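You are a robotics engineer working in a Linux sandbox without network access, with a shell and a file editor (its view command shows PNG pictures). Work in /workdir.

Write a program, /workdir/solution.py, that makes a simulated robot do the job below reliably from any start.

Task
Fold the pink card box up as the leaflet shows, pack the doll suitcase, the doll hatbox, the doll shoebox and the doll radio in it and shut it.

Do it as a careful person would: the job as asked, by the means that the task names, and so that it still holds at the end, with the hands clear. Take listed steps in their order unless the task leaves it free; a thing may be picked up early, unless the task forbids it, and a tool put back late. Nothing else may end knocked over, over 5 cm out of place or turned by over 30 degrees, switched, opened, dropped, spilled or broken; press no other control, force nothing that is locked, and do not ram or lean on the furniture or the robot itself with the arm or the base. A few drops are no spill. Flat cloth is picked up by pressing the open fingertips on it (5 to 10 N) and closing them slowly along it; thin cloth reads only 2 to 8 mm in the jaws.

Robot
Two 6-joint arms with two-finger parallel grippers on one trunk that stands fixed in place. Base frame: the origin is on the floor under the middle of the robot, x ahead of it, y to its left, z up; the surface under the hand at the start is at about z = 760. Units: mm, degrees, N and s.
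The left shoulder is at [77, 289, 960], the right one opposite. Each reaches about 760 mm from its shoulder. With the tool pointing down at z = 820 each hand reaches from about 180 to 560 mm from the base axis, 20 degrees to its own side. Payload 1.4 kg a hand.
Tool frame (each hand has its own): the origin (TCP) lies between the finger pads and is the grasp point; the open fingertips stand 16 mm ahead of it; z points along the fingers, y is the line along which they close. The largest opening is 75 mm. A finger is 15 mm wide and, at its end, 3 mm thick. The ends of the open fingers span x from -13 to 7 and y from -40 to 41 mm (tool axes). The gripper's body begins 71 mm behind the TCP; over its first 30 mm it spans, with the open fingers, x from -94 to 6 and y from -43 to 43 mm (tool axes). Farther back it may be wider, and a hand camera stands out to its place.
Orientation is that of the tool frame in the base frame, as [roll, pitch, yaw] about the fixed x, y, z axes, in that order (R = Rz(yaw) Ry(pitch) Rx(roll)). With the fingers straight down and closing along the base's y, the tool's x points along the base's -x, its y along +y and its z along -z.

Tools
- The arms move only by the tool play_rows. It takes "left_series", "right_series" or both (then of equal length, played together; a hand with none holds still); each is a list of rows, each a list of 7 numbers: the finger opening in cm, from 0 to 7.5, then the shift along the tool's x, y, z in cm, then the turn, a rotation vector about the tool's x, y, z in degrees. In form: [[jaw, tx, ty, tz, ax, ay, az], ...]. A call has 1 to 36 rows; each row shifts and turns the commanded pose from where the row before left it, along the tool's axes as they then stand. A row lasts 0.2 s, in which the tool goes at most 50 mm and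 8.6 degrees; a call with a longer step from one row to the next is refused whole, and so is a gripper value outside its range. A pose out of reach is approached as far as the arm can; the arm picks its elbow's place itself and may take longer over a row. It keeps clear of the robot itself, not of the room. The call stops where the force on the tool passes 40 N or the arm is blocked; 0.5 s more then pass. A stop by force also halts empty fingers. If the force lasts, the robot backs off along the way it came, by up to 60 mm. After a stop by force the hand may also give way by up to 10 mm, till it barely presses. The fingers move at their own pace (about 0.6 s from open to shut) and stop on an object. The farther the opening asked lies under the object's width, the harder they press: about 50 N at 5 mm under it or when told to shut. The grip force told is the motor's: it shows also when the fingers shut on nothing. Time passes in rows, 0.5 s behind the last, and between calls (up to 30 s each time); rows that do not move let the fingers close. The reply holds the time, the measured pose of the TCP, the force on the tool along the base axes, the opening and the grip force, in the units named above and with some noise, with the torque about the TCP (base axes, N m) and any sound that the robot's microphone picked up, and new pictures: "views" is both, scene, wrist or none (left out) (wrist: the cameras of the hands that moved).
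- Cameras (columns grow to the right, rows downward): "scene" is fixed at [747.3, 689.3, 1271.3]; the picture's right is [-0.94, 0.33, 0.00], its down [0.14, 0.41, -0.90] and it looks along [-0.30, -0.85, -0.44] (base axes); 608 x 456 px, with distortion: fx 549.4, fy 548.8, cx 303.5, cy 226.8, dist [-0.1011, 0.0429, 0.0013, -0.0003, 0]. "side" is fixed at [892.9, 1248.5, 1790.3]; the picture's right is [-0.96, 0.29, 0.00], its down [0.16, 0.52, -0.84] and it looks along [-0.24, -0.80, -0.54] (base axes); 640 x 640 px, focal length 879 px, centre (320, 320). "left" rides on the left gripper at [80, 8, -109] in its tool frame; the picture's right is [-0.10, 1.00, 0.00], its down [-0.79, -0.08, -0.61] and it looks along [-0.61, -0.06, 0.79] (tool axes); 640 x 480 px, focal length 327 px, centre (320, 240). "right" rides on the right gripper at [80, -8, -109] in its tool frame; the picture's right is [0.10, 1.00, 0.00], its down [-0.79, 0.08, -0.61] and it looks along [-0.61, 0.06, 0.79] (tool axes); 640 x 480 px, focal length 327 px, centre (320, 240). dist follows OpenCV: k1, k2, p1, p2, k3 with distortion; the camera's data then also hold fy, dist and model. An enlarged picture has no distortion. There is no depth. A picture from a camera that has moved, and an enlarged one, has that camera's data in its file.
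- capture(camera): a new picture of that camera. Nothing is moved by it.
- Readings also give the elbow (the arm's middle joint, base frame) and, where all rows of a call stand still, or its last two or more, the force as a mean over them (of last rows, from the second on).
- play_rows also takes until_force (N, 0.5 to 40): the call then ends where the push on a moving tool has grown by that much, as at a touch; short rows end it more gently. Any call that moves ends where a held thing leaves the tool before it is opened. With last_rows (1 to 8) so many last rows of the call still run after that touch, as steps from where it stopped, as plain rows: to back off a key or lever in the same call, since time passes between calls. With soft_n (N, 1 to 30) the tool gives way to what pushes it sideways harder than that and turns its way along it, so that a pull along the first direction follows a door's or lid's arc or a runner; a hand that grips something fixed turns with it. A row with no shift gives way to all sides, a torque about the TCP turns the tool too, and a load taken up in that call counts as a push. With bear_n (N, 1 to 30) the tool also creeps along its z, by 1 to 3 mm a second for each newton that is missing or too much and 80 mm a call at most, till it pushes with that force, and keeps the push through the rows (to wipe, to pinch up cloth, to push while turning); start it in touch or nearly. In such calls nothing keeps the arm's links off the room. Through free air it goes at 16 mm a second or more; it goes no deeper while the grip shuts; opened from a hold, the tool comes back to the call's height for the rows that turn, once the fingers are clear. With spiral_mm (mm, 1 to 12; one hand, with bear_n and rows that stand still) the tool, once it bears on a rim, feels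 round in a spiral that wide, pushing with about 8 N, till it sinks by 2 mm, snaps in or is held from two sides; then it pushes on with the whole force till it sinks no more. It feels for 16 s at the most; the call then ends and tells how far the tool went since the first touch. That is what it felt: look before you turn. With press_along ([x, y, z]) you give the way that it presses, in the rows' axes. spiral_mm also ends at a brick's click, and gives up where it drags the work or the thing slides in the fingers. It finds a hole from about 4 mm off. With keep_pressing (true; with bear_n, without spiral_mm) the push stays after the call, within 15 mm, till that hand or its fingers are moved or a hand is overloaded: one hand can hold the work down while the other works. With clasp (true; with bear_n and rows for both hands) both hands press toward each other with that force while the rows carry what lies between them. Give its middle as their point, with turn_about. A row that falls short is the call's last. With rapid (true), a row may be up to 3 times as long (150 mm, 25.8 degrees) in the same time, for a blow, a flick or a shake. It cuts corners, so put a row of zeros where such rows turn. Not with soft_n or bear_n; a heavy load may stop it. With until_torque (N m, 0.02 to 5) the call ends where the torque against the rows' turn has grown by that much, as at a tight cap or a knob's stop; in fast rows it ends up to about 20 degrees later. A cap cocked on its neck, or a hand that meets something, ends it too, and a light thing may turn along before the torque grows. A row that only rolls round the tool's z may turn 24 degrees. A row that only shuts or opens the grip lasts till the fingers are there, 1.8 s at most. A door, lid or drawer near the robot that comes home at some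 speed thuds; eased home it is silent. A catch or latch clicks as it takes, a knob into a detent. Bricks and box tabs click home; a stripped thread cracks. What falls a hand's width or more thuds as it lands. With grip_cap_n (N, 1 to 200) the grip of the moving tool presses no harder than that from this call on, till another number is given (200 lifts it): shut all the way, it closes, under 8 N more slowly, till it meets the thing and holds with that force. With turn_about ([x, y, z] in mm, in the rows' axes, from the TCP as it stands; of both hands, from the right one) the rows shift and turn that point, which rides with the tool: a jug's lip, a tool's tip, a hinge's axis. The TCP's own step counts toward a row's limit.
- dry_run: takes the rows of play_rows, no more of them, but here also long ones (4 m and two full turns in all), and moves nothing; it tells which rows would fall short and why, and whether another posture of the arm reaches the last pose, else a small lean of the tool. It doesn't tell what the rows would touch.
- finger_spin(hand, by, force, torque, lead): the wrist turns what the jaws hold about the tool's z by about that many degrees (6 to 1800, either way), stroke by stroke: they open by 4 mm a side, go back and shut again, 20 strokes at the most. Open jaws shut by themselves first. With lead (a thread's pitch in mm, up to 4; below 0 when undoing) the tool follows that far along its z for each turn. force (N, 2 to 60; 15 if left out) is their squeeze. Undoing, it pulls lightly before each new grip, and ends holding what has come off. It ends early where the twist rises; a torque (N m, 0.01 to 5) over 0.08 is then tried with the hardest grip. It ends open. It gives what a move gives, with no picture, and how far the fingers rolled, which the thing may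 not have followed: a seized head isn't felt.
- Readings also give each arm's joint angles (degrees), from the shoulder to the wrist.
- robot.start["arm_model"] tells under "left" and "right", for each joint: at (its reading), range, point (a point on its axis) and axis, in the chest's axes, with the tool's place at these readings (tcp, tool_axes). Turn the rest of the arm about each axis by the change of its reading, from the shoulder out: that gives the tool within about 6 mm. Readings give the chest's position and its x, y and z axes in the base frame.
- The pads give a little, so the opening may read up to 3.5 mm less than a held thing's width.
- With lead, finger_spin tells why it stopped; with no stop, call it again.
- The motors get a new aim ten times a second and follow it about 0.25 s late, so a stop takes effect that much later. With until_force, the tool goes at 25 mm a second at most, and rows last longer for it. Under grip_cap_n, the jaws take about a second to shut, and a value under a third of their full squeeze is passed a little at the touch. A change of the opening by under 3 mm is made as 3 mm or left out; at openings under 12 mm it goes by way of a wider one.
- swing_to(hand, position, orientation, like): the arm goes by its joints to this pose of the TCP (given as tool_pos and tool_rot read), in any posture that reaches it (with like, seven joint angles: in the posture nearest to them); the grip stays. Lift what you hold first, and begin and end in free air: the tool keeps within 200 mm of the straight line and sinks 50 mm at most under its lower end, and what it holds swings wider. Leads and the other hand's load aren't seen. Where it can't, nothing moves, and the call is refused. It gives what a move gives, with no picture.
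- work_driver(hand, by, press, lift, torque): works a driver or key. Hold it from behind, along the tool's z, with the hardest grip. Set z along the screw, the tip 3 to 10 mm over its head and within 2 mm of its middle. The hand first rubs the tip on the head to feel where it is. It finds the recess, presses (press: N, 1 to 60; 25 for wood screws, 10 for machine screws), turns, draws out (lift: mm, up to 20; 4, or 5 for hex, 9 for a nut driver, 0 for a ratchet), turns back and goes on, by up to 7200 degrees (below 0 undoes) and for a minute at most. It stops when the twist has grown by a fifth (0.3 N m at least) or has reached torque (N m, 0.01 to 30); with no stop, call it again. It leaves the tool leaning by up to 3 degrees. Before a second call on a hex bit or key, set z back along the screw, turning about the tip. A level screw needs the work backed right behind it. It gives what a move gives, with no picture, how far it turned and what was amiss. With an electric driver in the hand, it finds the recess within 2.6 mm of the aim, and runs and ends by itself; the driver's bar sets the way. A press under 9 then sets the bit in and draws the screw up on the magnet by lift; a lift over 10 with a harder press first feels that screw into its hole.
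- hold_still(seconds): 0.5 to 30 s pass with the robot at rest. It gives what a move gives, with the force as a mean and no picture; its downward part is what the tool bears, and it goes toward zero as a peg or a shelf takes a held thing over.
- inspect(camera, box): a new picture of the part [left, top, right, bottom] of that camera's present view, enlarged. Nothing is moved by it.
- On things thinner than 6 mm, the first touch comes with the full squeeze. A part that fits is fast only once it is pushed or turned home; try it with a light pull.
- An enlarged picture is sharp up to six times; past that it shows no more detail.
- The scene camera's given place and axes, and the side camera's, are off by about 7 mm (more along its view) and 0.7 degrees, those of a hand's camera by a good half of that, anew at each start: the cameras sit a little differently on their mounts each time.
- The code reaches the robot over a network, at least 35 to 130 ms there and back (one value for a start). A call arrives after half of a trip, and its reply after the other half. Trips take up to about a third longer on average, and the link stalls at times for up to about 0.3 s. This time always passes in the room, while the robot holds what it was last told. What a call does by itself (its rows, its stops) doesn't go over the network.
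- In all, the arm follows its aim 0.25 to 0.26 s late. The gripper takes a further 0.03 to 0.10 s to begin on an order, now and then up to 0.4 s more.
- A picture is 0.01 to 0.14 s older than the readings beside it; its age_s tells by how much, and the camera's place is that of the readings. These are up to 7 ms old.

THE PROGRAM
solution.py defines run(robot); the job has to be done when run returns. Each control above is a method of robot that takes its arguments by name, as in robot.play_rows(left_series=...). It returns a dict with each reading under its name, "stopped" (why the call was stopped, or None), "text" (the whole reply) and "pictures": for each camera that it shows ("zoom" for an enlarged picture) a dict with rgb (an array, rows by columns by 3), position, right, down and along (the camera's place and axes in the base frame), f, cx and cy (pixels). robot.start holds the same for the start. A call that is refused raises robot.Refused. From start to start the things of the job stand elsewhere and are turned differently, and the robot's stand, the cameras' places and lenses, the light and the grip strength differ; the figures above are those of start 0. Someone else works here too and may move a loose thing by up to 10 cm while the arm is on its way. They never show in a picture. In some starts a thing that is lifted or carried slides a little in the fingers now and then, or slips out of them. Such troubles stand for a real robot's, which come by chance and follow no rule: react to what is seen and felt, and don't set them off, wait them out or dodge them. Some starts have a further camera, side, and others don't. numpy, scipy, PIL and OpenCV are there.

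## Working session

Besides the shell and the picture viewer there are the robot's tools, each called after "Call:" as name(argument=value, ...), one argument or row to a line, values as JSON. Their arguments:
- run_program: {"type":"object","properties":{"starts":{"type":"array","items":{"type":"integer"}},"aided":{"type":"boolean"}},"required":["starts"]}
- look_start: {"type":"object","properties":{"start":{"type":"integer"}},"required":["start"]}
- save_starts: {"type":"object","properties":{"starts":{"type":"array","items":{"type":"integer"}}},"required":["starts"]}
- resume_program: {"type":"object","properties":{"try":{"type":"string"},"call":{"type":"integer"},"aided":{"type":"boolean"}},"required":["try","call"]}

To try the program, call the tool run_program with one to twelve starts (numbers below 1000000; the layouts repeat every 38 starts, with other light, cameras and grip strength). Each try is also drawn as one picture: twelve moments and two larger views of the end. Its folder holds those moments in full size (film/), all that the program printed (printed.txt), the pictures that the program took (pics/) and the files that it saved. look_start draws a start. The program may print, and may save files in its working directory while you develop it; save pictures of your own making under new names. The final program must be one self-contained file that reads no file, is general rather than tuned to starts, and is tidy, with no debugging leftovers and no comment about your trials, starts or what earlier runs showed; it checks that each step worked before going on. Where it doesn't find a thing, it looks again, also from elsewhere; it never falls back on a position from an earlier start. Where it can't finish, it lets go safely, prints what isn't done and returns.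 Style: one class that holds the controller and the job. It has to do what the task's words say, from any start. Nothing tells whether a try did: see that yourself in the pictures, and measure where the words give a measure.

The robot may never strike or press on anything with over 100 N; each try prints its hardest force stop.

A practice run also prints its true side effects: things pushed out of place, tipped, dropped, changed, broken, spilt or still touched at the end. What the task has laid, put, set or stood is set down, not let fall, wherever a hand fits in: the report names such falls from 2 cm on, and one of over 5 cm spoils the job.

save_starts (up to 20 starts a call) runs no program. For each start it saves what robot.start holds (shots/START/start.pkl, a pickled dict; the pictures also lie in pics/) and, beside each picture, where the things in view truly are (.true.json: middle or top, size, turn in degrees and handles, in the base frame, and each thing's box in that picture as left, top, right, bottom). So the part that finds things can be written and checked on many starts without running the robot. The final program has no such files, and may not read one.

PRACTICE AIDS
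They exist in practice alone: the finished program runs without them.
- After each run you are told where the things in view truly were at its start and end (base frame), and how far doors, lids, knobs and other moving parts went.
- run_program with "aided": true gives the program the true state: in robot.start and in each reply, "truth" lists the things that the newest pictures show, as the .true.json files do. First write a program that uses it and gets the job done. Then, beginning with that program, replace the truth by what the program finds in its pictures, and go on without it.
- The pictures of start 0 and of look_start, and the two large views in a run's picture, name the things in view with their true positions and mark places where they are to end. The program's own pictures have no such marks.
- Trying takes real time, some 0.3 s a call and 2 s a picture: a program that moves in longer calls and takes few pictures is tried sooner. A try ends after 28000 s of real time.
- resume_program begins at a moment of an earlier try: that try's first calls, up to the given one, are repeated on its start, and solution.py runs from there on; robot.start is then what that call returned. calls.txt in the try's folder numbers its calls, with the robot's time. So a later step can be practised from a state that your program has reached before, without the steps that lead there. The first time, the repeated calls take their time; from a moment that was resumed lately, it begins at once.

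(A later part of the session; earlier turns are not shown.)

```bash
cd /workdir; ls; ls src dev runs; wc -l src/*
```

```text
dev
m1.png
m2.png
pics
runs
shots
solution.py
src
start0
dev:
_all.py
base0.py
base1.py
cal_009_start25.pkl
cal_009_start34.pkl
e1.py
e2.py
e3.py
e4.py
kin.py
lib.py
mont.py
mosaic.png
o.txt
off.py
t1.py
t10.py
t11.py
t12.py
t2.py
t20.py
t21.py
t22.py
t23.py
t3.py
t30.py
t31.py
t32.py
t4.py
t5.py
t6.py
t7.py
t8.py
t9.py
util.py
vis.py

runs:
003_start5
004_start10
005_start10
006_start10
007_start5
008_start25
009_start25
009_start34
010_start25
011_start25
012_start25
013_start25
014_start25
015_start25
016_start25
017_start25
018_start25
019_start25
020_start25
021_start25
022_start25
023_start25
024_start25
025_start25
026_start25
027_start25
028_start25
029_start25

src:
a_geom.py
b_core.py
c_job.py
d_dev.py
e1.py
e2.py
e3.py
e4.py
e5.py
e6.py
mk.sh
  313 src/a_geom.py
  426 src/b_core.py
  223 src/c_job.py
  124 src/d_dev.py
   15 src/e1.py
   43 src/e2.py
   28 src/e3.py
   30 src/e4.py
   16 src/e5.py
   16 src/e6.py
    2 src/mk.sh
 1236 total
```

```bash
cd /workdir; cat src/a_geom.py; cat src/b_core.py
```

```text
"""Folds the pink card box, packs the four doll things in it and shuts it.

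Lengths are in mm, angles in degrees. The box frame has its origin on the table under the middle of the
box's bottom, x to the box's right, y toward its lid and z up.
"""
from functools import lru_cache
from types import SimpleNamespace

import cv2
import numpy as np
from scipy.spatial.transform import Rotation

TABLE = 760.0
X, Y, Z = np.eye(3)


def turn(vector):
    """Rotation matrices of rotation vectors."""
    vector = np.asarray(vector, float)
    return Rotation.from_rotvec(vector.reshape(-1, 3), degrees=True).as_matrix().reshape(vector.shape + (3,))


def about(axis, angle):
    return turn(np.multiply.outer(np.asarray(angle, float), axis))


def turn_of(matrix):
    return Rotation.from_matrix(matrix).as_rotvec(degrees=True)


def apply(matrix, vector):
    return (matrix @ np.asarray(vector, float)[..., None])[..., 0]


def unit(vector):
    return vector / np.maximum(np.linalg.norm(vector, axis=-1, keepdims=True), 1e-9)


def sin(angle):
    return np.sin(np.radians(angle))


def cos(angle):
    return np.cos(np.radians(angle))


def atan2(y, x):
    return np.degrees(np.arctan2(y, x))


def acos(value):
    return np.degrees(np.arccos(np.clip(value, -1, 1)))


# ---------------------------------------------------------------- the arms

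SIDE = {'left': 1, 'right': -1}
OTHER = {'left': 'right', 'right': 'left'}
LIMITS = np.array([[-148, 173], [-88, 118], [2, 175], [-88, 88], [2, 178], [-118, 118.]])
FLANGE = np.array([[0, 0, 1], [0, 1, 0], [-1, 0, 0.]])
DOWN = np.diag([-1., 1, -1])
UPPER, FORE, WRIST, HAND = 264.0, 252.24, 74.0, np.array([44, 0, 166.3])
FORE_BEND, TIP = 13.76, np.array([.75, 0, 15.5])
STIFFNESS = np.array([80, 80, 80, 10, 10, 10.])
MOUNT = {hand: (np.array([[-.0976 * s, .9952, 0], [-.787, -.0772 * s, -.6122], [-.6093, -.0597 * s, .7907]]).T,
                np.array([80, 7.8 * s, -109.4])) for hand, s in SIDE.items()}


def arm_foot(hand):
    return np.array([60, 300. * SIDE[hand], 960])


def chain(hand, q):
    """The tool's place and axes, and a point on and the direction of each joint's axis."""
    q, s = np.asarray(q, float), SIDE[hand]
    plane = about(Z, -s * q[..., 0])
    out, across = plane[..., 0], plane[..., 1]
    slope = q[..., 1] + q[..., 2] - 90
    pitch = slope + q[..., 3]
    points = [arm_foot(hand) + 0 * out]
    for length, dip in ((20, 0 * slope), (UPPER, q[..., 1] - 90), (FORE, slope - FORE_BEND), (WRIST, pitch)):
        points.append(points[-1] + length * (cos(dip)[..., None] * out - sin(dip)[..., None] * Z))
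    wrist = plane @ about(Y, pitch)
    axes = wrist @ about(Z, s * (q[..., 4] - 90)) @ about(X, -s * q[..., 5]) @ FLANGE
    directions = [-s * plane[..., 2], across, across, across, s * wrist[..., 2], -s * axes[..., 2]]
    return points[-1] + axes @ HAND, axes, np.stack(points + points[-1:], -2), np.stack(directions, -2)


def forward(hand, q):
    return chain(hand, q)[:2]


def inverse(hand, place, axes):
    """Joint angles for tool poses, and how far they stay inside the arm's reach and limits."""
    s = SIDE[hand]
    wrist = place - axes @ HAND - arm_foot(hand)
    bearing = atan2(wrist[..., 1], wrist[..., 0])
    local = about(Z, -bearing) @ axes
    yaw, pitch = 90 - acos(local[..., 1, 2]), atan2(-local[..., 2, 2], local[..., 0, 2])
    r = np.hypot(wrist[..., 0], wrist[..., 1]) - 20 - WRIST * cos(pitch)
    z = wrist[..., 2] + WRIST * sin(pitch)
    span = np.hypot(r, z)
    elbow = 180 + FORE_BEND - acos((UPPER ** 2 + FORE ** 2 - span ** 2) / (2 * UPPER * FORE))
    shoulder = 90 - atan2(z, r) - acos((UPPER ** 2 + span ** 2 - FORE ** 2) / (2 * UPPER * span))
    rest = np.swapaxes(about(Y, pitch) @ about(Z, yaw) @ FLANGE, -1, -2) @ local
    q = np.stack([-s * bearing, shoulder, elbow, pitch - shoulder - elbow + 90, 90 + s * yaw,
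                  -s * atan2(rest[..., 1, 0], rest[..., 0, 0])], -1)
    room = np.minimum(q - LIMITS[:, 0], LIMITS[:, 1] - q).min(-1)
    return q, np.minimum(room, UPPER + FORE - span)


def jacobian(hand, q, point):
    """Metres that a point of the tool goes for a radian of each joint."""
    _, _, points, directions = chain(hand, q)
    return np.cross(directions, point - points) / 1000


def finger_points(side, opening):
    """Corners of slices through one finger, in the tool frame."""
    slices = ((15.5, -5, 2.2), (8, -13, 3.6), (0, -22, 5), (-13, -39, 7), (-26, -58, 12), (-45, -95, 20), (-65, -95, 23))
    return np.array([[[x, side * (opening / 2 + y), z] for x, y in ((6.5, 0), (6.5, thick), (back, thick), (back, 0))]
                     for z, back, thick in slices])


@lru_cache(64)
def hand_balls(opening):
    """Balls [x, y, z, radius] that outline the hand, in the tool frame."""
    balls = []
    for side in (1, -1):
        slices = finger_points(side, opening)
        for upper, lower in zip(slices[:-1], slices[1:]):
            for u in (0, .5):
                a, b, c, d = upper + u * (lower - upper)
                count = int((a[0] - d[0]) / 9) + 2
                balls += [[*p, 0] for p in np.r_[np.linspace(a, d, count), np.linspace(b, c, count)]]
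    balls += [[x, y, -80, 15] for x in np.linspace(-82, -8, 5) for y in np.linspace(-30, 30, 4)]
    balls += [[-44, 0, z, 33] for z in (-110, -135, -166)]
    balls += [[x, 0, -124, 14] for x in (0, 20, 40, 60)] + [[90, 0, -117, 27]]
    return np.array(balls)


def link_balls(points, directions, side):
    """Balls that outline the wrist with its motor, the forearm and the upper arm."""
    shares = [(3, 0, 42), (3, .5, 38), (3, 1, 38)] + [(k, u, 44) for k in (1, 2) for u in (.4, .6, .8)] + \
             [(2, 0, 52), (2, .2, 50)]
    centres = [points[..., k, :] * (1 - u) + points[..., k + 1, :] * u for k, u, _ in shares]
    centres += [points[..., 4, :] + side * out * directions[..., 4, :] for out in (45, 70)]
    return np.stack(centres, -2), np.array([radius for _, _, radius in shares] + [38, 38.])


def foremost(axes, direction, depth=99.):
    """The point of a finger's pad that lies farthest in a direction, among those near its lowest point."""
    x, z = [6.5, 6.5, -5, -13, -22, -39], [-20, 15.5, 15.5, 8, 0, -13]
    share = np.linspace(0, 5, 61)
    outline = np.c_[np.interp(share, range(6), x), 0 * share, np.interp(share, range(6), z)]
    placed = outline @ np.swapaxes(axes, -1, -2)
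    near = placed[..., 2] <= placed[..., 2].min(-1, keepdims=True) + depth
    return outline[np.where(near, placed @ direction, -np.inf).argmax(-1)]


# How far each ball of an arm may be off when the fingertips are where they should be.
LOOSE = np.r_[np.clip(.06 * (15.5 - hand_balls(0)[:, 2]), 0, 8), [8] * 13]


# ---------------------------------------------------------------- the box

def box_panels():
    """name: parent, a point on the crease, its direction, the outline (anticlockwise), its cut edges."""
    def mirror(outline):
        return [(-x, y) for x, y in outline][::-1]

    def both(half):
        return half + mirror(half)

    panels = {
        'base': (None, (0, 0), (1, 0), both([(96.5, -71.5), (96.5, 71.5)]), []),
        'front': ('base', (0, -71.5), (-1, 0), both([(98, -119.5), (98, -71.5)]), [0, 2]),
        'top': ('front', (0, -119.5), (-1, 0), both([(93.5, -126.4), (93.5, -119.5)]), []),
        'inner': ('top', (0, -126.4), (-1, 0), both([(90.4, -172.9), (93.5, -126.4)]), [0, 2]),
        'back': ('base', (0, 71.5), (1, 0), both([(96.3, 71.5), (96.3, 119.5)]), [0, 2]),
        'lid': ('back', (0, 119.5), (1, 0), both([(92, 119.5), (92, 253.2)]), []),
        'flap': ('lid', (0, 253.2), (1, 0), both([(87, 253.2), (75.3, 293.5)]), [0, 1, 2])}
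    for tag, s in (('R', 1), ('L', -1)):
        for name, parent, point, axis, outline, cuts in (
                ('side', 'base', (96.5, 0), (0, -1), [(96.5, -68.3), (144.6, -68.3), (144.6, 68.3), (96.5, 68.3)], [1]),
                ('ear', 'side' + tag, (0, -68.3), (-1, 0),
                 [(99.6, -68.3), (99.6, -128.3), (132.8, -128.3), (142.9, -108), (142.9, -68.3)], [0, 1, 2, 3]),
                ('rear', 'side' + tag, (0, 68.3), (1, 0),
                 [(99.6, 68.3), (142.9, 68.3), (142.9, 104), (132.8, 124), (99.6, 124)], [1, 2, 3, 4]),
                ('wing', 'lid', (92, 0), (0, -1),
                 [(92, 125), (99, 126), (107, 131), (115.5, 141), (124, 153), (132, 170), (132, 231.4), (92, 247)],
                 [1, 2, 3, 4, 5, 6])):
            if s < 0:
                outline, cuts = mirror(outline), [(len(outline) - 2 - i) % len(outline) for i in cuts]
            panels[name + tag] = (parent, (s * point[0], point[1]), (axis[0], s * axis[1]), outline, cuts)
    return {name: (parent, np.array([*point, 1.5]), np.array([*axis, 0.]), np.array(outline, float), cuts)
            for name, (parent, point, axis, outline, cuts) in panels.items()}


PANELS = box_panels()
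NAMES = list(PANELS)
NUMBER = {name: k for k, name in enumerate(NAMES)}


def carriers(name):
    """The panels whose creases move this one."""
    return [name] + carriers(PANELS[name][0]) if PANELS[name][0] else []


CARRIED = np.array([[other in carriers(name) for other in NAMES] for name in NAMES])


def panel_frames(angles):
    """Turn and shift that take each panel from the flat blank to its place in the box frame."""
    turns = turn(np.array([panel[2] for panel in PANELS.values()]) * np.asarray(angles)[:, None])
    axes, shifts = [np.eye(3)], [np.zeros(3)]
    for k, (parent, point, *_) in list(enumerate(PANELS.values()))[1:]:
        axes.append(axes[NUMBER[parent]] @ turns[k])
        shifts.append(axes[NUMBER[parent]] @ (point - turns[k] @ point) + shifts[NUMBER[parent]])
    return np.array(axes), np.array(shifts)


def edge_samples(step=4):
    """Rows [panel, x, y, outward x, outward y] along the blank's cut edges."""
    rows = []
    for k, (name, (_, _, _, outline, cuts)) in enumerate(PANELS.items()):
        edges = [(outline[i], outline[(i + 1) % len(outline)]) for i in cuts]
        if name == 'base':
            for x0, x1 in ((34.5, 71.1), (-71.1, -34.5)):
                edges += [((x0, -62.8), (x1, -62.8)), ((x1, -67.5), (x0, -67.5))]
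        if name == 'inner':
            edges += [((x0, y), (x1, y)) for x0, x1, y in ((-90.4, -71, -172.9), (-68, -38, -175.7), (-35, 35, -172.9),
                                                           (38, 68, -175.7), (71, 90.4, -172.9))]
        for a, b in np.array(edges, float).reshape(-1, 2, 2):
            count, along = max(1, int(np.linalg.norm(b - a) / step)), unit(b - a)
            rows += [[k, *(a + (b - a) * (i + .5) / count), along[1], -along[0]] for i in range(count)]
    return np.array(rows)


EDGES = edge_samples()


def outside(name, flat):
    """How far points of the flat blank lie outside a panel's outline (below zero: inside)."""
    outline = PANELS[name][3]
    along = unit(np.roll(outline, -1, 0) - outline)
    normals = np.c_[along[:, 1], -along[:, 0]]
    return (flat[..., :2] @ normals.T - (outline * normals).sum(1)).max(-1)


def panel_gap(frames, name, points):
    """Distance of points of the box frame from a panel."""
    k = NUMBER[name]
    flat = (points - frames[1][k]) @ frames[0][k]
    beside, above = outside(name, flat), abs(flat[..., 2] - 1.5) - 1.5
    return np.hypot(np.maximum(beside, 0), np.maximum(above, 0)) + np.minimum(np.maximum(beside, above), 0)


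def card_between(frames, eye, points, own, upto=.995):
    """Whether the ray from the eye to each point meets a panel other than its own."""
    met = np.zeros(len(points), bool)
    for k, name in enumerate(NAMES):
        start = (eye - frames[1][k]) @ frames[0][k]
        ray = (points - eye) @ frames[0][k]
        share = (1.5 - start[2]) / np.where(abs(ray[:, 2]) < 1e-9, 1e-9, ray[:, 2])
        met |= (outside(name, start + share[:, None] * ray) < 0) & (share > 0) & (share < upto) & (own != k)
    return met


# ---------------------------------------------------------------- pictures

def project(picture, points):
    """Pixels of points given in the camera's axes."""
    x, y = (points[..., i] / np.maximum(points[..., 2], 1) for i in (0, 1))
    if picture.get('dist') is not None:
        k1, k2, p1, p2, k3 = picture['dist']
        r2 = np.minimum(x * x + y * y, 1.5)
        gain = 1 + k1 * r2 + k2 * r2 ** 2 + k3 * r2 ** 3
        x, y = x * gain + 2 * p1 * x * y + p2 * (r2 + 2 * x * x), y * gain + p1 * (r2 + 2 * y * y) + 2 * p2 * x * y
    return np.stack([picture['f'] * x + picture['cx'], picture.get('fy', picture['f']) * y + picture['cy']], -1)


def told_camera(picture):
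    u, _, v = np.linalg.svd(np.array([picture['right'], picture['down'], picture['along']], float).T)
    return u @ v, np.array(picture['position'], float)


def sample(image, pixels):
    pixels = pixels.astype(np.float32)
    return cv2.remap(image, pixels[..., 0], pixels[..., 1], cv2.INTER_LINEAR, borderMode=cv2.BORDER_REPLICATE)


def fingertip(picture, guess, reach=30):
    """The pixel of a dark finger's apex near a guess, or None."""
    zoom, (x0, y0) = 4, (guess - reach).astype(int)
    grey = picture['rgb'][y0:y0 + int(2.4 * reach), x0:x0 + 2 * reach].max(2).astype(np.float32)
    grey = cv2.GaussianBlur(cv2.resize(grey, None, fx=zoom, fy=zoom, interpolation=cv2.INTER_CUBIC), (0, 0), 2)
    level = (np.percentile(grey, 2) + np.percentile(grey, 60)) / 2
    for _ in range(2):
        dark = cv2.morphologyEx((grey < level).astype(np.uint8), cv2.MORPH_OPEN, np.ones((9, 9), np.uint8))
        _, labels, stats, _ = cv2.connectedComponentsWithStats(dark)
        rooted = [k for k in np.unique(labels[-1]) if k]
        if not rooted:
            return None
        rows, columns = np.nonzero(labels == max(rooted, key=lambda k: stats[k, 4]))
        top = rows.min()
        if not 3 * zoom <= top < len(grey) - 6 * zoom:
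            return None
        middle = columns[rows < top + 3 * zoom].mean()
        j = int(middle)
        level = (grey[top + 3 * zoom:top + 5 * zoom, j].mean()
                 + np.median(grey[max(0, top - 5 * zoom):top - 2 * zoom, max(0, j - 8):j + 8])) / 2
    return np.array([x0 + (middle + .5) / zoom - .5, y0 + top / zoom - .5])


# The estimate: the box's x, y and yaw; its creases; for each arm the joint offsets, the camera's mount and the
# foot's place; each fixed camera's error; and the play of the joints in the newest picture.
BOX, CREASES = np.arange(3), np.arange(3, 18)
ARM = {'left': np.arange(18, 35), 'right': np.arange(35, 52)}
FIXED = {'scene': np.arange(52, 58), 'side': np.arange(58, 64)}
PLAY = np.arange(64, 70)
PLAY_SPREAD = np.array([.12, .06, .06, .1, .1, .1])


class Trouble(Exception):
    """A step can't be done."""


class BoxJob:
    def __init__(self, robot):
        self.robot, self.reply = robot, robot.start
        self.random = np.random.default_rng(0)
        self.x = np.zeros(70)
        spread = np.r_[15, 15, 2, [.2] * 15, ([2] * 6 + [4, 4, 9] + [.5] * 3 + [5, 5, 3, .2, .2]) * 2,
                       [7, 7, 12, .7, .7, .7] * 2, PLAY_SPREAD]
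< truncated lines 336-480 >
...t = weight.max(1) > 0, np.clip(weight.argmax(1), 1, fall.shape[1] - 2)
        a, b, c = (fall[np.arange(len(k)), best + j] for j in (-1, 0, 1))
        offset = steps[8:-8][best] + .5 * np.clip(.5 * (a - c) / np.minimum(a - 2 * b + c, -1e-6), -1, 1)
        return dict(panel=k[found], flat=flat[found], across=across[found], sought=k,
                    pixel=(at + offset[:, None] * across)[found])

    def edge_misses(self, picture, x, marks):
        """How far the estimate x misses the marks, in pixels, and how that changes with x."""
        axes, eye = self.camera(picture, x)
        turns, shifts = panel_frames(x[CREASES])
        k = marks['panel']
        points = apply(turns[k], marks['flat']) + shifts[k]

        def miss(p):
            return ((project(picture, (p - eye) @ axes) - marks['pixel']) * marks['across']).sum(1)

        misses = miss(points)
        slope = np.stack([miss(points + .01 * e) - misses for e in (X, Y, Z)], 1) / .01
        by_camera = -np.c_[slope, np.radians(np.cross(points - eye, slope))]
        name = picture['name']
        free = np.r_[BOX, ARM[name], PLAY] if name in SIDE else np.r_[BOX, FIXED[name]]
        J = np.zeros((len(k), len(x)))
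        for i in free:
            moved_axes, moved_eye = self.camera(picture, x + .01 * (np.arange(len(x)) == i))
            change = moved_axes @ axes.T
            J[:, i] = by_camera @ np.r_[moved_eye - eye, np.degrees(change[[2, 0, 1], [1, 2, 0]])] / .01
        for j, (_, point, axis, *_) in enumerate(PANELS.values()):
            swing = np.cross(turns[j] @ axis, points - turns[j] @ point - shifts[j])
            J[:, CREASES[j]] = np.radians((slope * swing).sum(1)) * CARRIED[k, j]
        return misses, J

    def fit(self, picture, x, reaches, mask):
        """Fits the estimate to a picture, beginning at x. Gives a score, the estimate, its information and the marks."""
        known = np.linalg.inv(self.P)
        for reach in reaches:
            marks = self.edge_marks(picture, x, reach, mask)
            if marks is None or len(marks['panel']) < 8:
                return -np.inf, x, known, None
            misses, J = self.edge_misses(picture, x, marks)
            for scale in np.maximum(.6, reach / np.array([3, 5, 7, 9])):
                weight = .25 / (1 + (misses / scale) ** 2) ** 2 / scale ** 2
                information = known + J.T * weight @ J
                step = -np.linalg.solve(information, J.T @ (weight * misses) + known @ (x - self.x))
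                x, misses = x + step, misses + J @ step
        marks['misses'] = misses
        return np.exp(-misses ** 2).sum() - (x - self.x) @ known @ (x - self.x), x, information, marks

    def study(self, picture, tries=1):
        """Takes a picture's edges into the estimate."""
        self.forget(PLAY, PLAY_SPREAD)
        self.x[PLAY] = 0
        if picture['name'] in SIDE and picture['openings'][picture['name']] > 30:
            self.study_fingers(picture)
        mask = self.arm_mask(picture, self.x)
        starts = [self.x] + list(self.random.multivariate_normal(self.x, self.P * .6, tries - 1))
        reaches = (20, 12, 6, 3, 3) if tries > 1 else (10, 6, 3, 3)
        _, x, information, marks = max((self.fit(picture, x, reaches, mask) for x in starts), key=lambda fit: fit[0])
        if marks is not None:
            self.x, self.P = x, np.linalg.inv(information)
        return marks

    def study_fingers(self, picture):
        """The fingertips in a hand's own picture tell where its camera sits."""
        hand = picture['name']

        def pixels(x):
            axes, place = self.mount(hand, x)
            tips = np.array([[7, side * (picture['openings'][hand] / 2 + 1.3), 13.2] for side in (1, -1)])
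            return project(picture, (tips - place) @ axes).ravel()

        tips = [fingertip(picture, guess + [0, 4]) for guess in pixels(self.x).reshape(2, 2)]
        if all(tip is not None for tip in tips):
            self.measure(lambda x: pixels(x) - np.ravel(tips), ARM[hand][6:12], 1.0)

    def measure(self, miss, free, spread):
        """Takes a measurement into the estimate, unless it is too unlikely."""
        misses = np.atleast_1d(miss(self.x))
        J = np.zeros((len(misses), len(self.x)))
        for i in free:
            J[:, i] = (miss(self.x + .01 * (np.arange(len(self.x)) == i)) - misses) / .01
        expected = J @ self.P @ J.T + spread ** 2 * np.eye(len(misses))
        if misses @ np.linalg.solve(expected, misses) > 12 + 2 * len(misses):
            return False
        gain = self.P @ J.T @ np.linalg.inv(expected)
        self.x, self.P = self.x - gain @ misses, self.P - gain @ expected @ gain.T
        return True

    def forget(self, which, spread):
        self.P[which], self.P[:, which] = 0, 0
        self.P[which, which] = np.square(spread)

    def doubt(self, which, spread):
        self.P[which, which] += np.square(spread)

    # ------------------------------------------------------------ keeping clear

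    def gaps(self, hand, q, opening, angles=None, skip=(), other=None):
        """The arm's least distance from the table, the card, the things around and the other arm."""
        centres, radii = self.arm_balls(hand, q, opening)
        big, radii = (radii > 0) | (np.arange(len(radii)) % 7 == 0), radii + LOOSE
        frames = panel_frames(self.angles() if angles is None else angles)
        gaps = {'table': (centres[..., 2] - radii).min(-1)}
        for name in NAMES:
            if name not in skip:
                gaps[name] = (panel_gap(frames, name, centres) - radii).min(-1)
        axes, origin = self.box_frame()
        world = centres[..., big, :] @ axes.T + origin
        for name, (block_axes, middle, half) in self.blocks.items():
            if name not in skip:
                beyond = abs((world - middle) @ block_axes) - half
                gaps[name] = (np.linalg.norm(np.maximum(beyond, 0), axis=-1) + np.minimum(beyond.max(-1), 0)
                              - radii[big]).min(-1)
        if 'arm' not in skip:
            other = (self.reading(OTHER[hand]), self.jaw[OTHER[hand]]) if other is None else other
            gaps['arm'] = self.apart(hand, q, opening, *other)
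        return gaps

    def apart(self, hand, q, opening, other_q, other_opening):
        """The least distance between the arms."""
        (mine, radii), (theirs, _) = self.arm_balls(hand, q, opening), self.arm_balls(OTHER[hand], other_q, other_opening)
        big = (radii > 0) | (np.arange(len(radii)) % 9 == 0)
        mine, theirs, radii = np.float32(mine[..., big, :]), np.float32(theirs[..., big, :]), np.float32(radii + LOOSE)[big]
        squares = (mine ** 2).sum(-1)[..., None] + (theirs ** 2).sum(-1)[..., None, :] - 2 * mine @ np.swapaxes(theirs, -1, -2)
        return (np.sqrt(np.maximum(squares, 0)) - radii[:, None] - radii).min((-1, -2))

    def clearance(self, hand, q, opening, **options):
        return np.min(list(self.gaps(hand, q, opening, **options).values()), 0)

    def way_between(self, hand, start, end, opening, margin):
        """Joint readings of a free way from start to end, through as few stops as can be found."""
        def line(a, b):
            return np.linspace(a, b, int(abs(b - a).max() / 2.5) + 2)

        def free(a, b):
            q = line(a, b)
            ease = np.minimum(abs(q - start).max(1) / 2 + ends[0], abs(q - end).max(1) / 2 + ends[1])
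            return (self.clearance(hand, q, opening) >= np.minimum(margin, ease)).all()

        ends = self.clearance(hand, np.array([start, end]), opening) - 1
        if free(start, end):
            return [end]
        trees = [[[start]], [[end]]]
        for count in range(400):
            tree, other = trees[count % 2], trees[1 - count % 2]
            branch = tree[self.random.integers(len(tree))]
            stop = branch[-1] + self.random.random() * .5 * (other[0][0] - branch[-1]) + \
                self.random.random() * (self.random.normal(size=6) * [10, 8, 12, 20, 20, 30] - [0, 15, 0, 0, 0, 0])
            stop = np.clip(stop, LIMITS[:, 0] + 6, LIMITS[:, 1] - 6)
            if inverse(hand, *forward(hand, stop))[1] < 3 or abs(inverse(hand, *forward(hand, stop))[0] - stop).max() > .1 \
                    or not free(branch[-1], stop):
                continue
            tree.append(branch + [stop])
            for rest in sorted(other, key=lambda b: len(b) * 30 + abs(b[-1] - stop).max())[:3]:
                if free(stop, rest[-1]):
                    way = tree[-1] + rest[::-1]
                    return (way[::-1] if count % 2 else way)[1:]
        raise Trouble(f'the {hand} arm finds no free way')

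    # ------------------------------------------------------------ moving

    def note(self, reply):
        self.reply = reply

    def rows(self, hand, goals, jaws, extra=None):
        """Rows that lead the joints through these readings, with an allowance for their friction."""
        rows, last = [], self.goal[hand]
        for i, (goal, jaw) in enumerate(zip(goals, jaws)):
            order = goal + self.drag[hand] * np.clip((goal - last) / .06, -1, 1) + (0 if extra is None else extra[i])
            (place, axes), (old_place, old_axes) = forward(hand, order), self.aim[hand]
            swing = turn_of(old_axes.T @ axes)
            count = int(max(np.linalg.norm(place - old_place) / 48, np.linalg.norm(swing) / 8.4)) + 1
            for j in range(count):
                shift = (old_axes @ turn(swing * j / count)).T @ (place - old_place) / count
                rows.append([float(v) for v in (np.clip(jaw, 0, 75) / 10, *shift / 10, *swing / count)])
            self.aim[hand], last = (place, axes), goal
        self.goal[hand], self.jaw[hand] = last, float(jaws[-1])
        return rows

    def play(self, hand, goals, jaw=None, extra=None, **options):
        goals = np.reshape(goals, (-1, 6))
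        rows = self.rows(hand, goals, np.broadcast_to(self.jaw[hand] if jaw is None else jaw, len(goals)), extra)
        for i in range(0, len(rows), 36):
            self.note(self.robot.play_rows(**{hand + '_series': rows[i:i + 36]}, **options))
            if self.reply['stopped'] or 'out of reach' in self.reply['text']:
                self.aim[hand], self.goal[hand] = forward(hand, self.reading(hand)), self.reading(hand)
                self.force[hand] = np.zeros(3)
                return False
        return True

    def travel(self, hand, end, jaw=None, margin=10):
        """Takes a hand through free air to these joint readings."""
        jaw = self.jaw[hand] if jaw is None else jaw
        stops = [self.reading(hand)] + self.way_between(hand, self.reading(hand), end, max(jaw, self.jaw[hand]), margin)
        goals = []
        for a, b in zip(stops[:-1], stops[1:]):
            places, axes = forward(hand, np.linspace(a, b, 9))
            length = np.linalg.norm(np.diff(places, axis=0), axis=1).max() * 8
            swing = np.linalg.norm(turn_of(np.swapaxes(axes[:-1], 1, 2) @ axes[1:]), axis=1).max() * 8
            count = int(max(length / 30, swing / 6)) + 2
            share = np.linspace(0, 1, count + 1)[1:, None]
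            goals += list(a + (b - a) * (share - .1 * sin(360 * share)))
        return self.play(hand, goals, jaw)

    def line(self, hand, place, axes=None, step=8):
        """Joint readings along a straight line from the hand's goal to a pose of the box frame."""
        start, start_axes = self.tool(hand, self.goal[hand])
        swing = np.zeros(3) if axes is None else turn_of(axes @ start_axes.T)
        share = np.linspace(0, 1, int(max(np.linalg.norm(place - start), 2 * np.linalg.norm(swing)) / step) + 2)[1:, None]
        return self.joints(hand, start + share * (place - start), turn(share * swing) @ start_axes)[0]

    def push(self, hand, q, force, tip=(0, 0, 15)):
        """What to add to joint readings so that a point of the tool pushes with a force (box frame)."""
        place, axes = forward(hand, q)
        lever = jacobian(hand, q, (place + axes @ np.array(tip, float))[..., None, :])
        return np.degrees(apply(lever, np.asarray(force, float) @ self.arm_frame(hand)[0]) / STIFFNESS)

    def follow(self, hand, places, axes=None, jaws=None, forces=0., tip=(0, 0, 15), step=4, **options):
        """Leads the tool through poses of the box frame, while a point of it pushes with these forces."""
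        places = np.reshape(places, (-1, 3))
        last = (*self.tool(hand, self.goal[hand]), self.jaw[hand], self.force[hand])
        keys = zip(places, np.broadcast_to(last[1] if axes is None else axes, (len(places), 3, 3)),
                   np.broadcast_to(last[2] if jaws is None else jaws, len(places)), np.broadcast_to(forces, places.shape))
        path = []
        for key in keys:
            swing = turn_of(key[1] @ last[1].T)
            length = max(np.linalg.norm(key[0] - last[0]), 1.5 * np.linalg.norm(swing), abs(key[2] - last[2]) / 2)
            for u in np.linspace(0, 1, int(max(length / step, np.linalg.norm(key[3] - last[3]) / 4)) + 2)[1:]:
                path.append([turn(u * swing) @ last[1] if i == 1 else last[i] + u * (key[i] - last[i]) for i in range(4)])
            last = key
        places, axes, jaws, forces = map(np.array, zip(*path))
        goals, self.force[hand] = self.joints(hand, places, axes)[0], forces[-1]
        return self.play(hand, goals, jaws, self.push(hand, goals, forces, tip), **options)

    def leans(self, most=60, count=6000):
        """Random tool axes that lean from straight down by no more than so much."""
        lean, bearing = most * np.sqrt(self.random.random(count)), self.random.uniform(0, 360, count)
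        return turn(np.c_[cos(bearing), sin(bearing), 0 * lean] * lean[:, None]) @ \
            about(Z, self.random.uniform(0, 360, count)) @ DOWN

    # ------------------------------------------------------------ getting to know the arms

    def calibrate(self, hand, count=5):
        """Looks at the blank from several sides, so that the estimate learns the arm's errors."""
        axes = self.leans(55, 20000)
        places = self.random.uniform([-170, -140, 70], [170, 140, 170], (len(axes), 3))
        q, room = self.joints(hand, places, axes)
        eye, view = places + axes @ MOUNT[hand][1], axes @ MOUNT[hand][0] @ unit(Z - .25 * Y)
        spot = eye - view * (eye[:, 2:] / np.minimum(view[:, 2:], -.01))
        q = q[(room > 7) & (view[:, 2] < -.5) & (abs(spot[:, 0]) < 80) & (abs(spot[:, 1] - 10) < 120)][:150]
        q = q[self.clearance(hand, q, 75) > 45]
        seen = []
        for i in range(count):
            weights = np.array([2, 1.5, 1, 1, 1.5, .6])
            if seen:
                k = np.min([np.linalg.norm((q - old) * weights, axis=1) for old in seen], 0).argmax()
            else:
                k = np.linalg.norm((q - self.reading(hand)) * weights, axis=1).argmin()
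            seen.append(q[k])
            self.travel(hand, q[k], 75, margin=35)
            self.study(self.shoot(hand), tries=10 if i < 3 else 1)
```

```bash
cd /workdir; sed -n 18,170p src/b_core.py
```

```text
        self.robot, self.reply = robot, robot.start
        self.random = np.random.default_rng(0)
        self.x = np.zeros(70)
        spread = np.r_[15, 15, 2, [.2] * 15, ([2] * 6 + [4, 4, 9] + [.5] * 3 + [5, 5, 3, .2, .2]) * 2,
                       [7, 7, 12, .7, .7, .7] * 2, PLAY_SPREAD]
        self.P = np.diag(spread ** 2)
        self.aim = {hand: forward(hand, self.reading(hand)) for hand in SIDE}
        self.goal = {hand: self.reading(hand) for hand in SIDE}
        self.jaw = {hand: 75.0 for hand in SIDE}
        self.drag = {hand: np.array([.25, .55, .5, .38, .38, .35]) for hand in SIDE}
        self.force = {hand: np.zeros(3) for hand in SIDE}
        self.blocks, self.hold = {}, None

    # ------------------------------------------------------------ where things are

    def reading(self, hand):
        return np.array(self.reply[hand + '_joint angles'], float)[[0, 1, 3, 4, 5, 6]]

    def opening(self, hand):
        return float(self.reply[hand + '_grip_width'])

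    def angle(self, name):
        return self.x[CREASES[NUMBER[name]]]

    def angles(self, **changes):
        angles = self.x[CREASES]
        for name, angle in changes.items():
            angles[NUMBER[name]] = angle
        return angles

    def box_frame(self, x=None):
        x = self.x if x is None else x
        return about(Z, x[2]), np.array([x[0], x[1], TABLE])

    def arm_frame(self, hand, x=None):
        """Turn and shift from the frame in which an arm's joints are reckoned to the box frame."""
        x = self.x if x is None else x
        axes, origin = self.box_frame(x)
        error = x[ARM[hand]]
        tilt = turn([*error[15:], 0])
        return axes.T @ tilt, axes.T @ (arm_foot(hand) - tilt @ arm_foot(hand) + error[12:15] - origin)

    def tool(self, hand, q=None, x=None):
        """The tool's true place and axes in the box frame, at these joint readings."""
        x = self.x if x is None else x
        axes, shift = self.arm_frame(hand, x)
        place, tool = forward(hand, (self.reading(hand) if q is None else q) + x[ARM[hand][:6]])
        return place @ axes.T + shift, axes @ tool

    def joints(self, hand, place, tool):
        """The joint readings that put the tool at poses of the box frame, and the room left in reach."""
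        axes, shift = self.arm_frame(hand)
        q, room = inverse(hand, (place - shift) @ axes, axes.T @ tool)
        q = q - self.x[ARM[hand][:6]]
        return q, np.minimum(room, np.minimum(q - LIMITS[:, 0], LIMITS[:, 1] - q).min(-1))

    def mount(self, hand, x):
        axes, place = MOUNT[hand]
        return axes @ turn(x[ARM[hand][9:12]]), place + axes @ x[ARM[hand][6:9]]

    def camera(self, picture, x):
        """A picture's camera in the box frame."""
        name = picture['name']
        if name in SIDE:
            place, tool = self.tool(name, picture['joints'][name] + x[PLAY], x)
            axes, offset = self.mount(name, x)
            return tool @ axes, place + tool @ offset
        (axes, place), (box, origin) = picture['told'], self.box_frame(x)
        return box.T @ axes @ turn(x[FIXED[name][3:]]), box.T @ (place + axes @ x[FIXED[name][:3]] - origin)

    def arm_balls(self, hand, q, opening):
        """Centres (box frame) and radii of the balls that outline an arm."""
        axes, shift = self.arm_frame(hand)
        place, tool, points, directions = chain(hand, q + self.x[ARM[hand][:6]])
        balls, (links, radii) = hand_balls(round(opening)), link_balls(points, directions, SIDE[hand])
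        centres = np.concatenate([place[..., None, :] + balls[:, :3] @ np.swapaxes(tool, -1, -2), links], -2)
        return centres @ axes.T + shift, np.r_[balls[:, 3], radii]

    # ------------------------------------------------------------ seeing

    def shoot(self, name, box=None):
        if box is None:
            return self.develop(name, self.robot.capture(camera=name)['pictures'][name])
        return self.develop(name, self.robot.inspect(camera=name, box=[int(v) for v in box])['pictures']['zoom'])

    def develop(self, name, picture):
        image = cv2.GaussianBlur(picture['rgb'].astype(np.float32), (0, 0), .6)
        return dict(picture, name=name, image=image, told=told_camera(picture),
                    joints={hand: self.reading(hand) for hand in SIDE},
                    openings={hand: self.opening(hand) for hand in SIDE})

    def arm_mask(self, picture, x):
        """The pixels that the arms may cover."""
        axes, eye = self.camera(picture, x)
        mask = np.zeros(picture['rgb'].shape[:2], np.uint8)
        for hand in SIDE:
            q, opening = picture['joints'][hand], picture['openings'][hand]
            place, tool = self.tool(hand, q, x)
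            own = hand == picture['name']
            for side in (1, -1):
                seen = (finger_points(side, opening) @ tool.T + place - eye) @ axes
                for piece in np.concatenate([seen[:-1], seen[1:]], 1):
                    if piece[:, 2].min() > 10:
                        cv2.fillConvexPoly(mask, cv2.convexHull(np.int32(project(picture, piece))), 1)
            centres, radii = self.arm_balls(hand, q, opening)
            for centre, radius in zip((centres - eye) @ axes, radii):
                if radius > 0 and centre[2] > 2 * radius and not (own and radius > 15):
                    cv2.circle(mask, np.int32(project(picture, centre)).tolist(),
                               int(1.3 * radius * picture['f'] / centre[2]), 1, -1)
        return cv2.dilate(mask, np.ones((9, 9), np.uint8))

    def edge_marks(self, picture, x, reach, mask):
        """Finds the card's cut edges near where the estimate x puts them."""
        axes, eye = self.camera(picture, x)
        frames = panel_frames(x[CREASES])
        k = EDGES[:, 0].astype(int)
        turns, shifts = frames[0][k], frames[1][k]
        normal = turns[:, :, 2]
        facing = (normal * unit(eye - apply(turns, np.c_[EDGES[:, 1:3], 0 * k + 1.5]) - shifts)).sum(1)
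        flat = np.c_[EDGES[:, 1:3], np.where(facing > 0, 3., 0.)]
        points, outward = apply(turns, flat) + shifts, apply(turns[:, :, :2], EDGES[:, 3:5])

        def pixel(p):
            return project(picture, (p - eye) @ axes)

        at = pixel(points)
        along = unit(pixel(points + np.cross(normal, outward)) - at)
        across = np.c_[along[:, 1], -along[:, 0]]
        across *= np.sign((across * (pixel(points + outward) - at)).sum(1))[:, None]
        cut = ((pixel(points - 3 * normal * np.sign(facing)[:, None]) - at) * across).sum(1)
        use = (abs(facing) > .2) & ((points - eye) @ axes[:, 2] > 30) & (at > 3).all(1) & \
              (at < np.array(mask.shape[::-1]) - 4).all(1)
        use &= ~card_between(frames, eye, points - 2 * outward, k) & ~card_between(frames, eye, points, k)
        use &= (cut > 1.5) | (k == 0) | ~card_between(frames, eye, points + 2.5 * outward, k, 9)
        use[use] = mask[at[use, 1].astype(int), at[use, 0].astype(int)] == 0
        if not use.any():
            return None
        k, flat, at, along, across = k[use], flat[use], at[use], along[use], across[use]
        steps = np.arange(-reach - 4, reach + 4.01, .5)
        grid = at[:, None] + steps[:, None] * across[:, None]
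        colour = sum(sample(picture['image'], grid + j * along[:, None]) for j in (-1, 0, 1)) / 3
        pink = colour[..., 0] - colour[..., 1]
        fall, inside = pink[:, 6:-10] - pink[:, 10:-6], pink[:, 2:-14]
        good = (inside > .14 * colour[:, 2:-14, 0]) & (inside > 14) & \
               (np.minimum(pink[:, 11:-5], pink[:, 13:-3]) < .72 * inside) & (sample(mask, grid)[:, 12:-4] == 0)
        score = np.where(good, fall / np.maximum(inside, 1), 0)
        peak = (score >= np.roll(score, 1, 1)) & (score > np.roll(score, -1, 1)) & (score > .16)
        peak[:, [0, -1]] = False
        weight = np.where(peak, np.minimum(score, .4) * np.exp(-.5 * (steps[8:-8] / (.8 * reach)) ** 2), 0)
        found, best = weight.max(1) > 0, np.clip(weight.argmax(1), 1, fall.shape[1] - 2)
        a, b, c = (fall[np.arange(len(k)), best + j] for j in (-1, 0, 1))
        offset = steps[8:-8][best] + .5 * np.clip(.5 * (a - c) / np.minimum(a - 2 * b + c, -1e-6), -1, 1)
        return dict(panel=k[found], flat=flat[found], across=across[found], sought=k,
```

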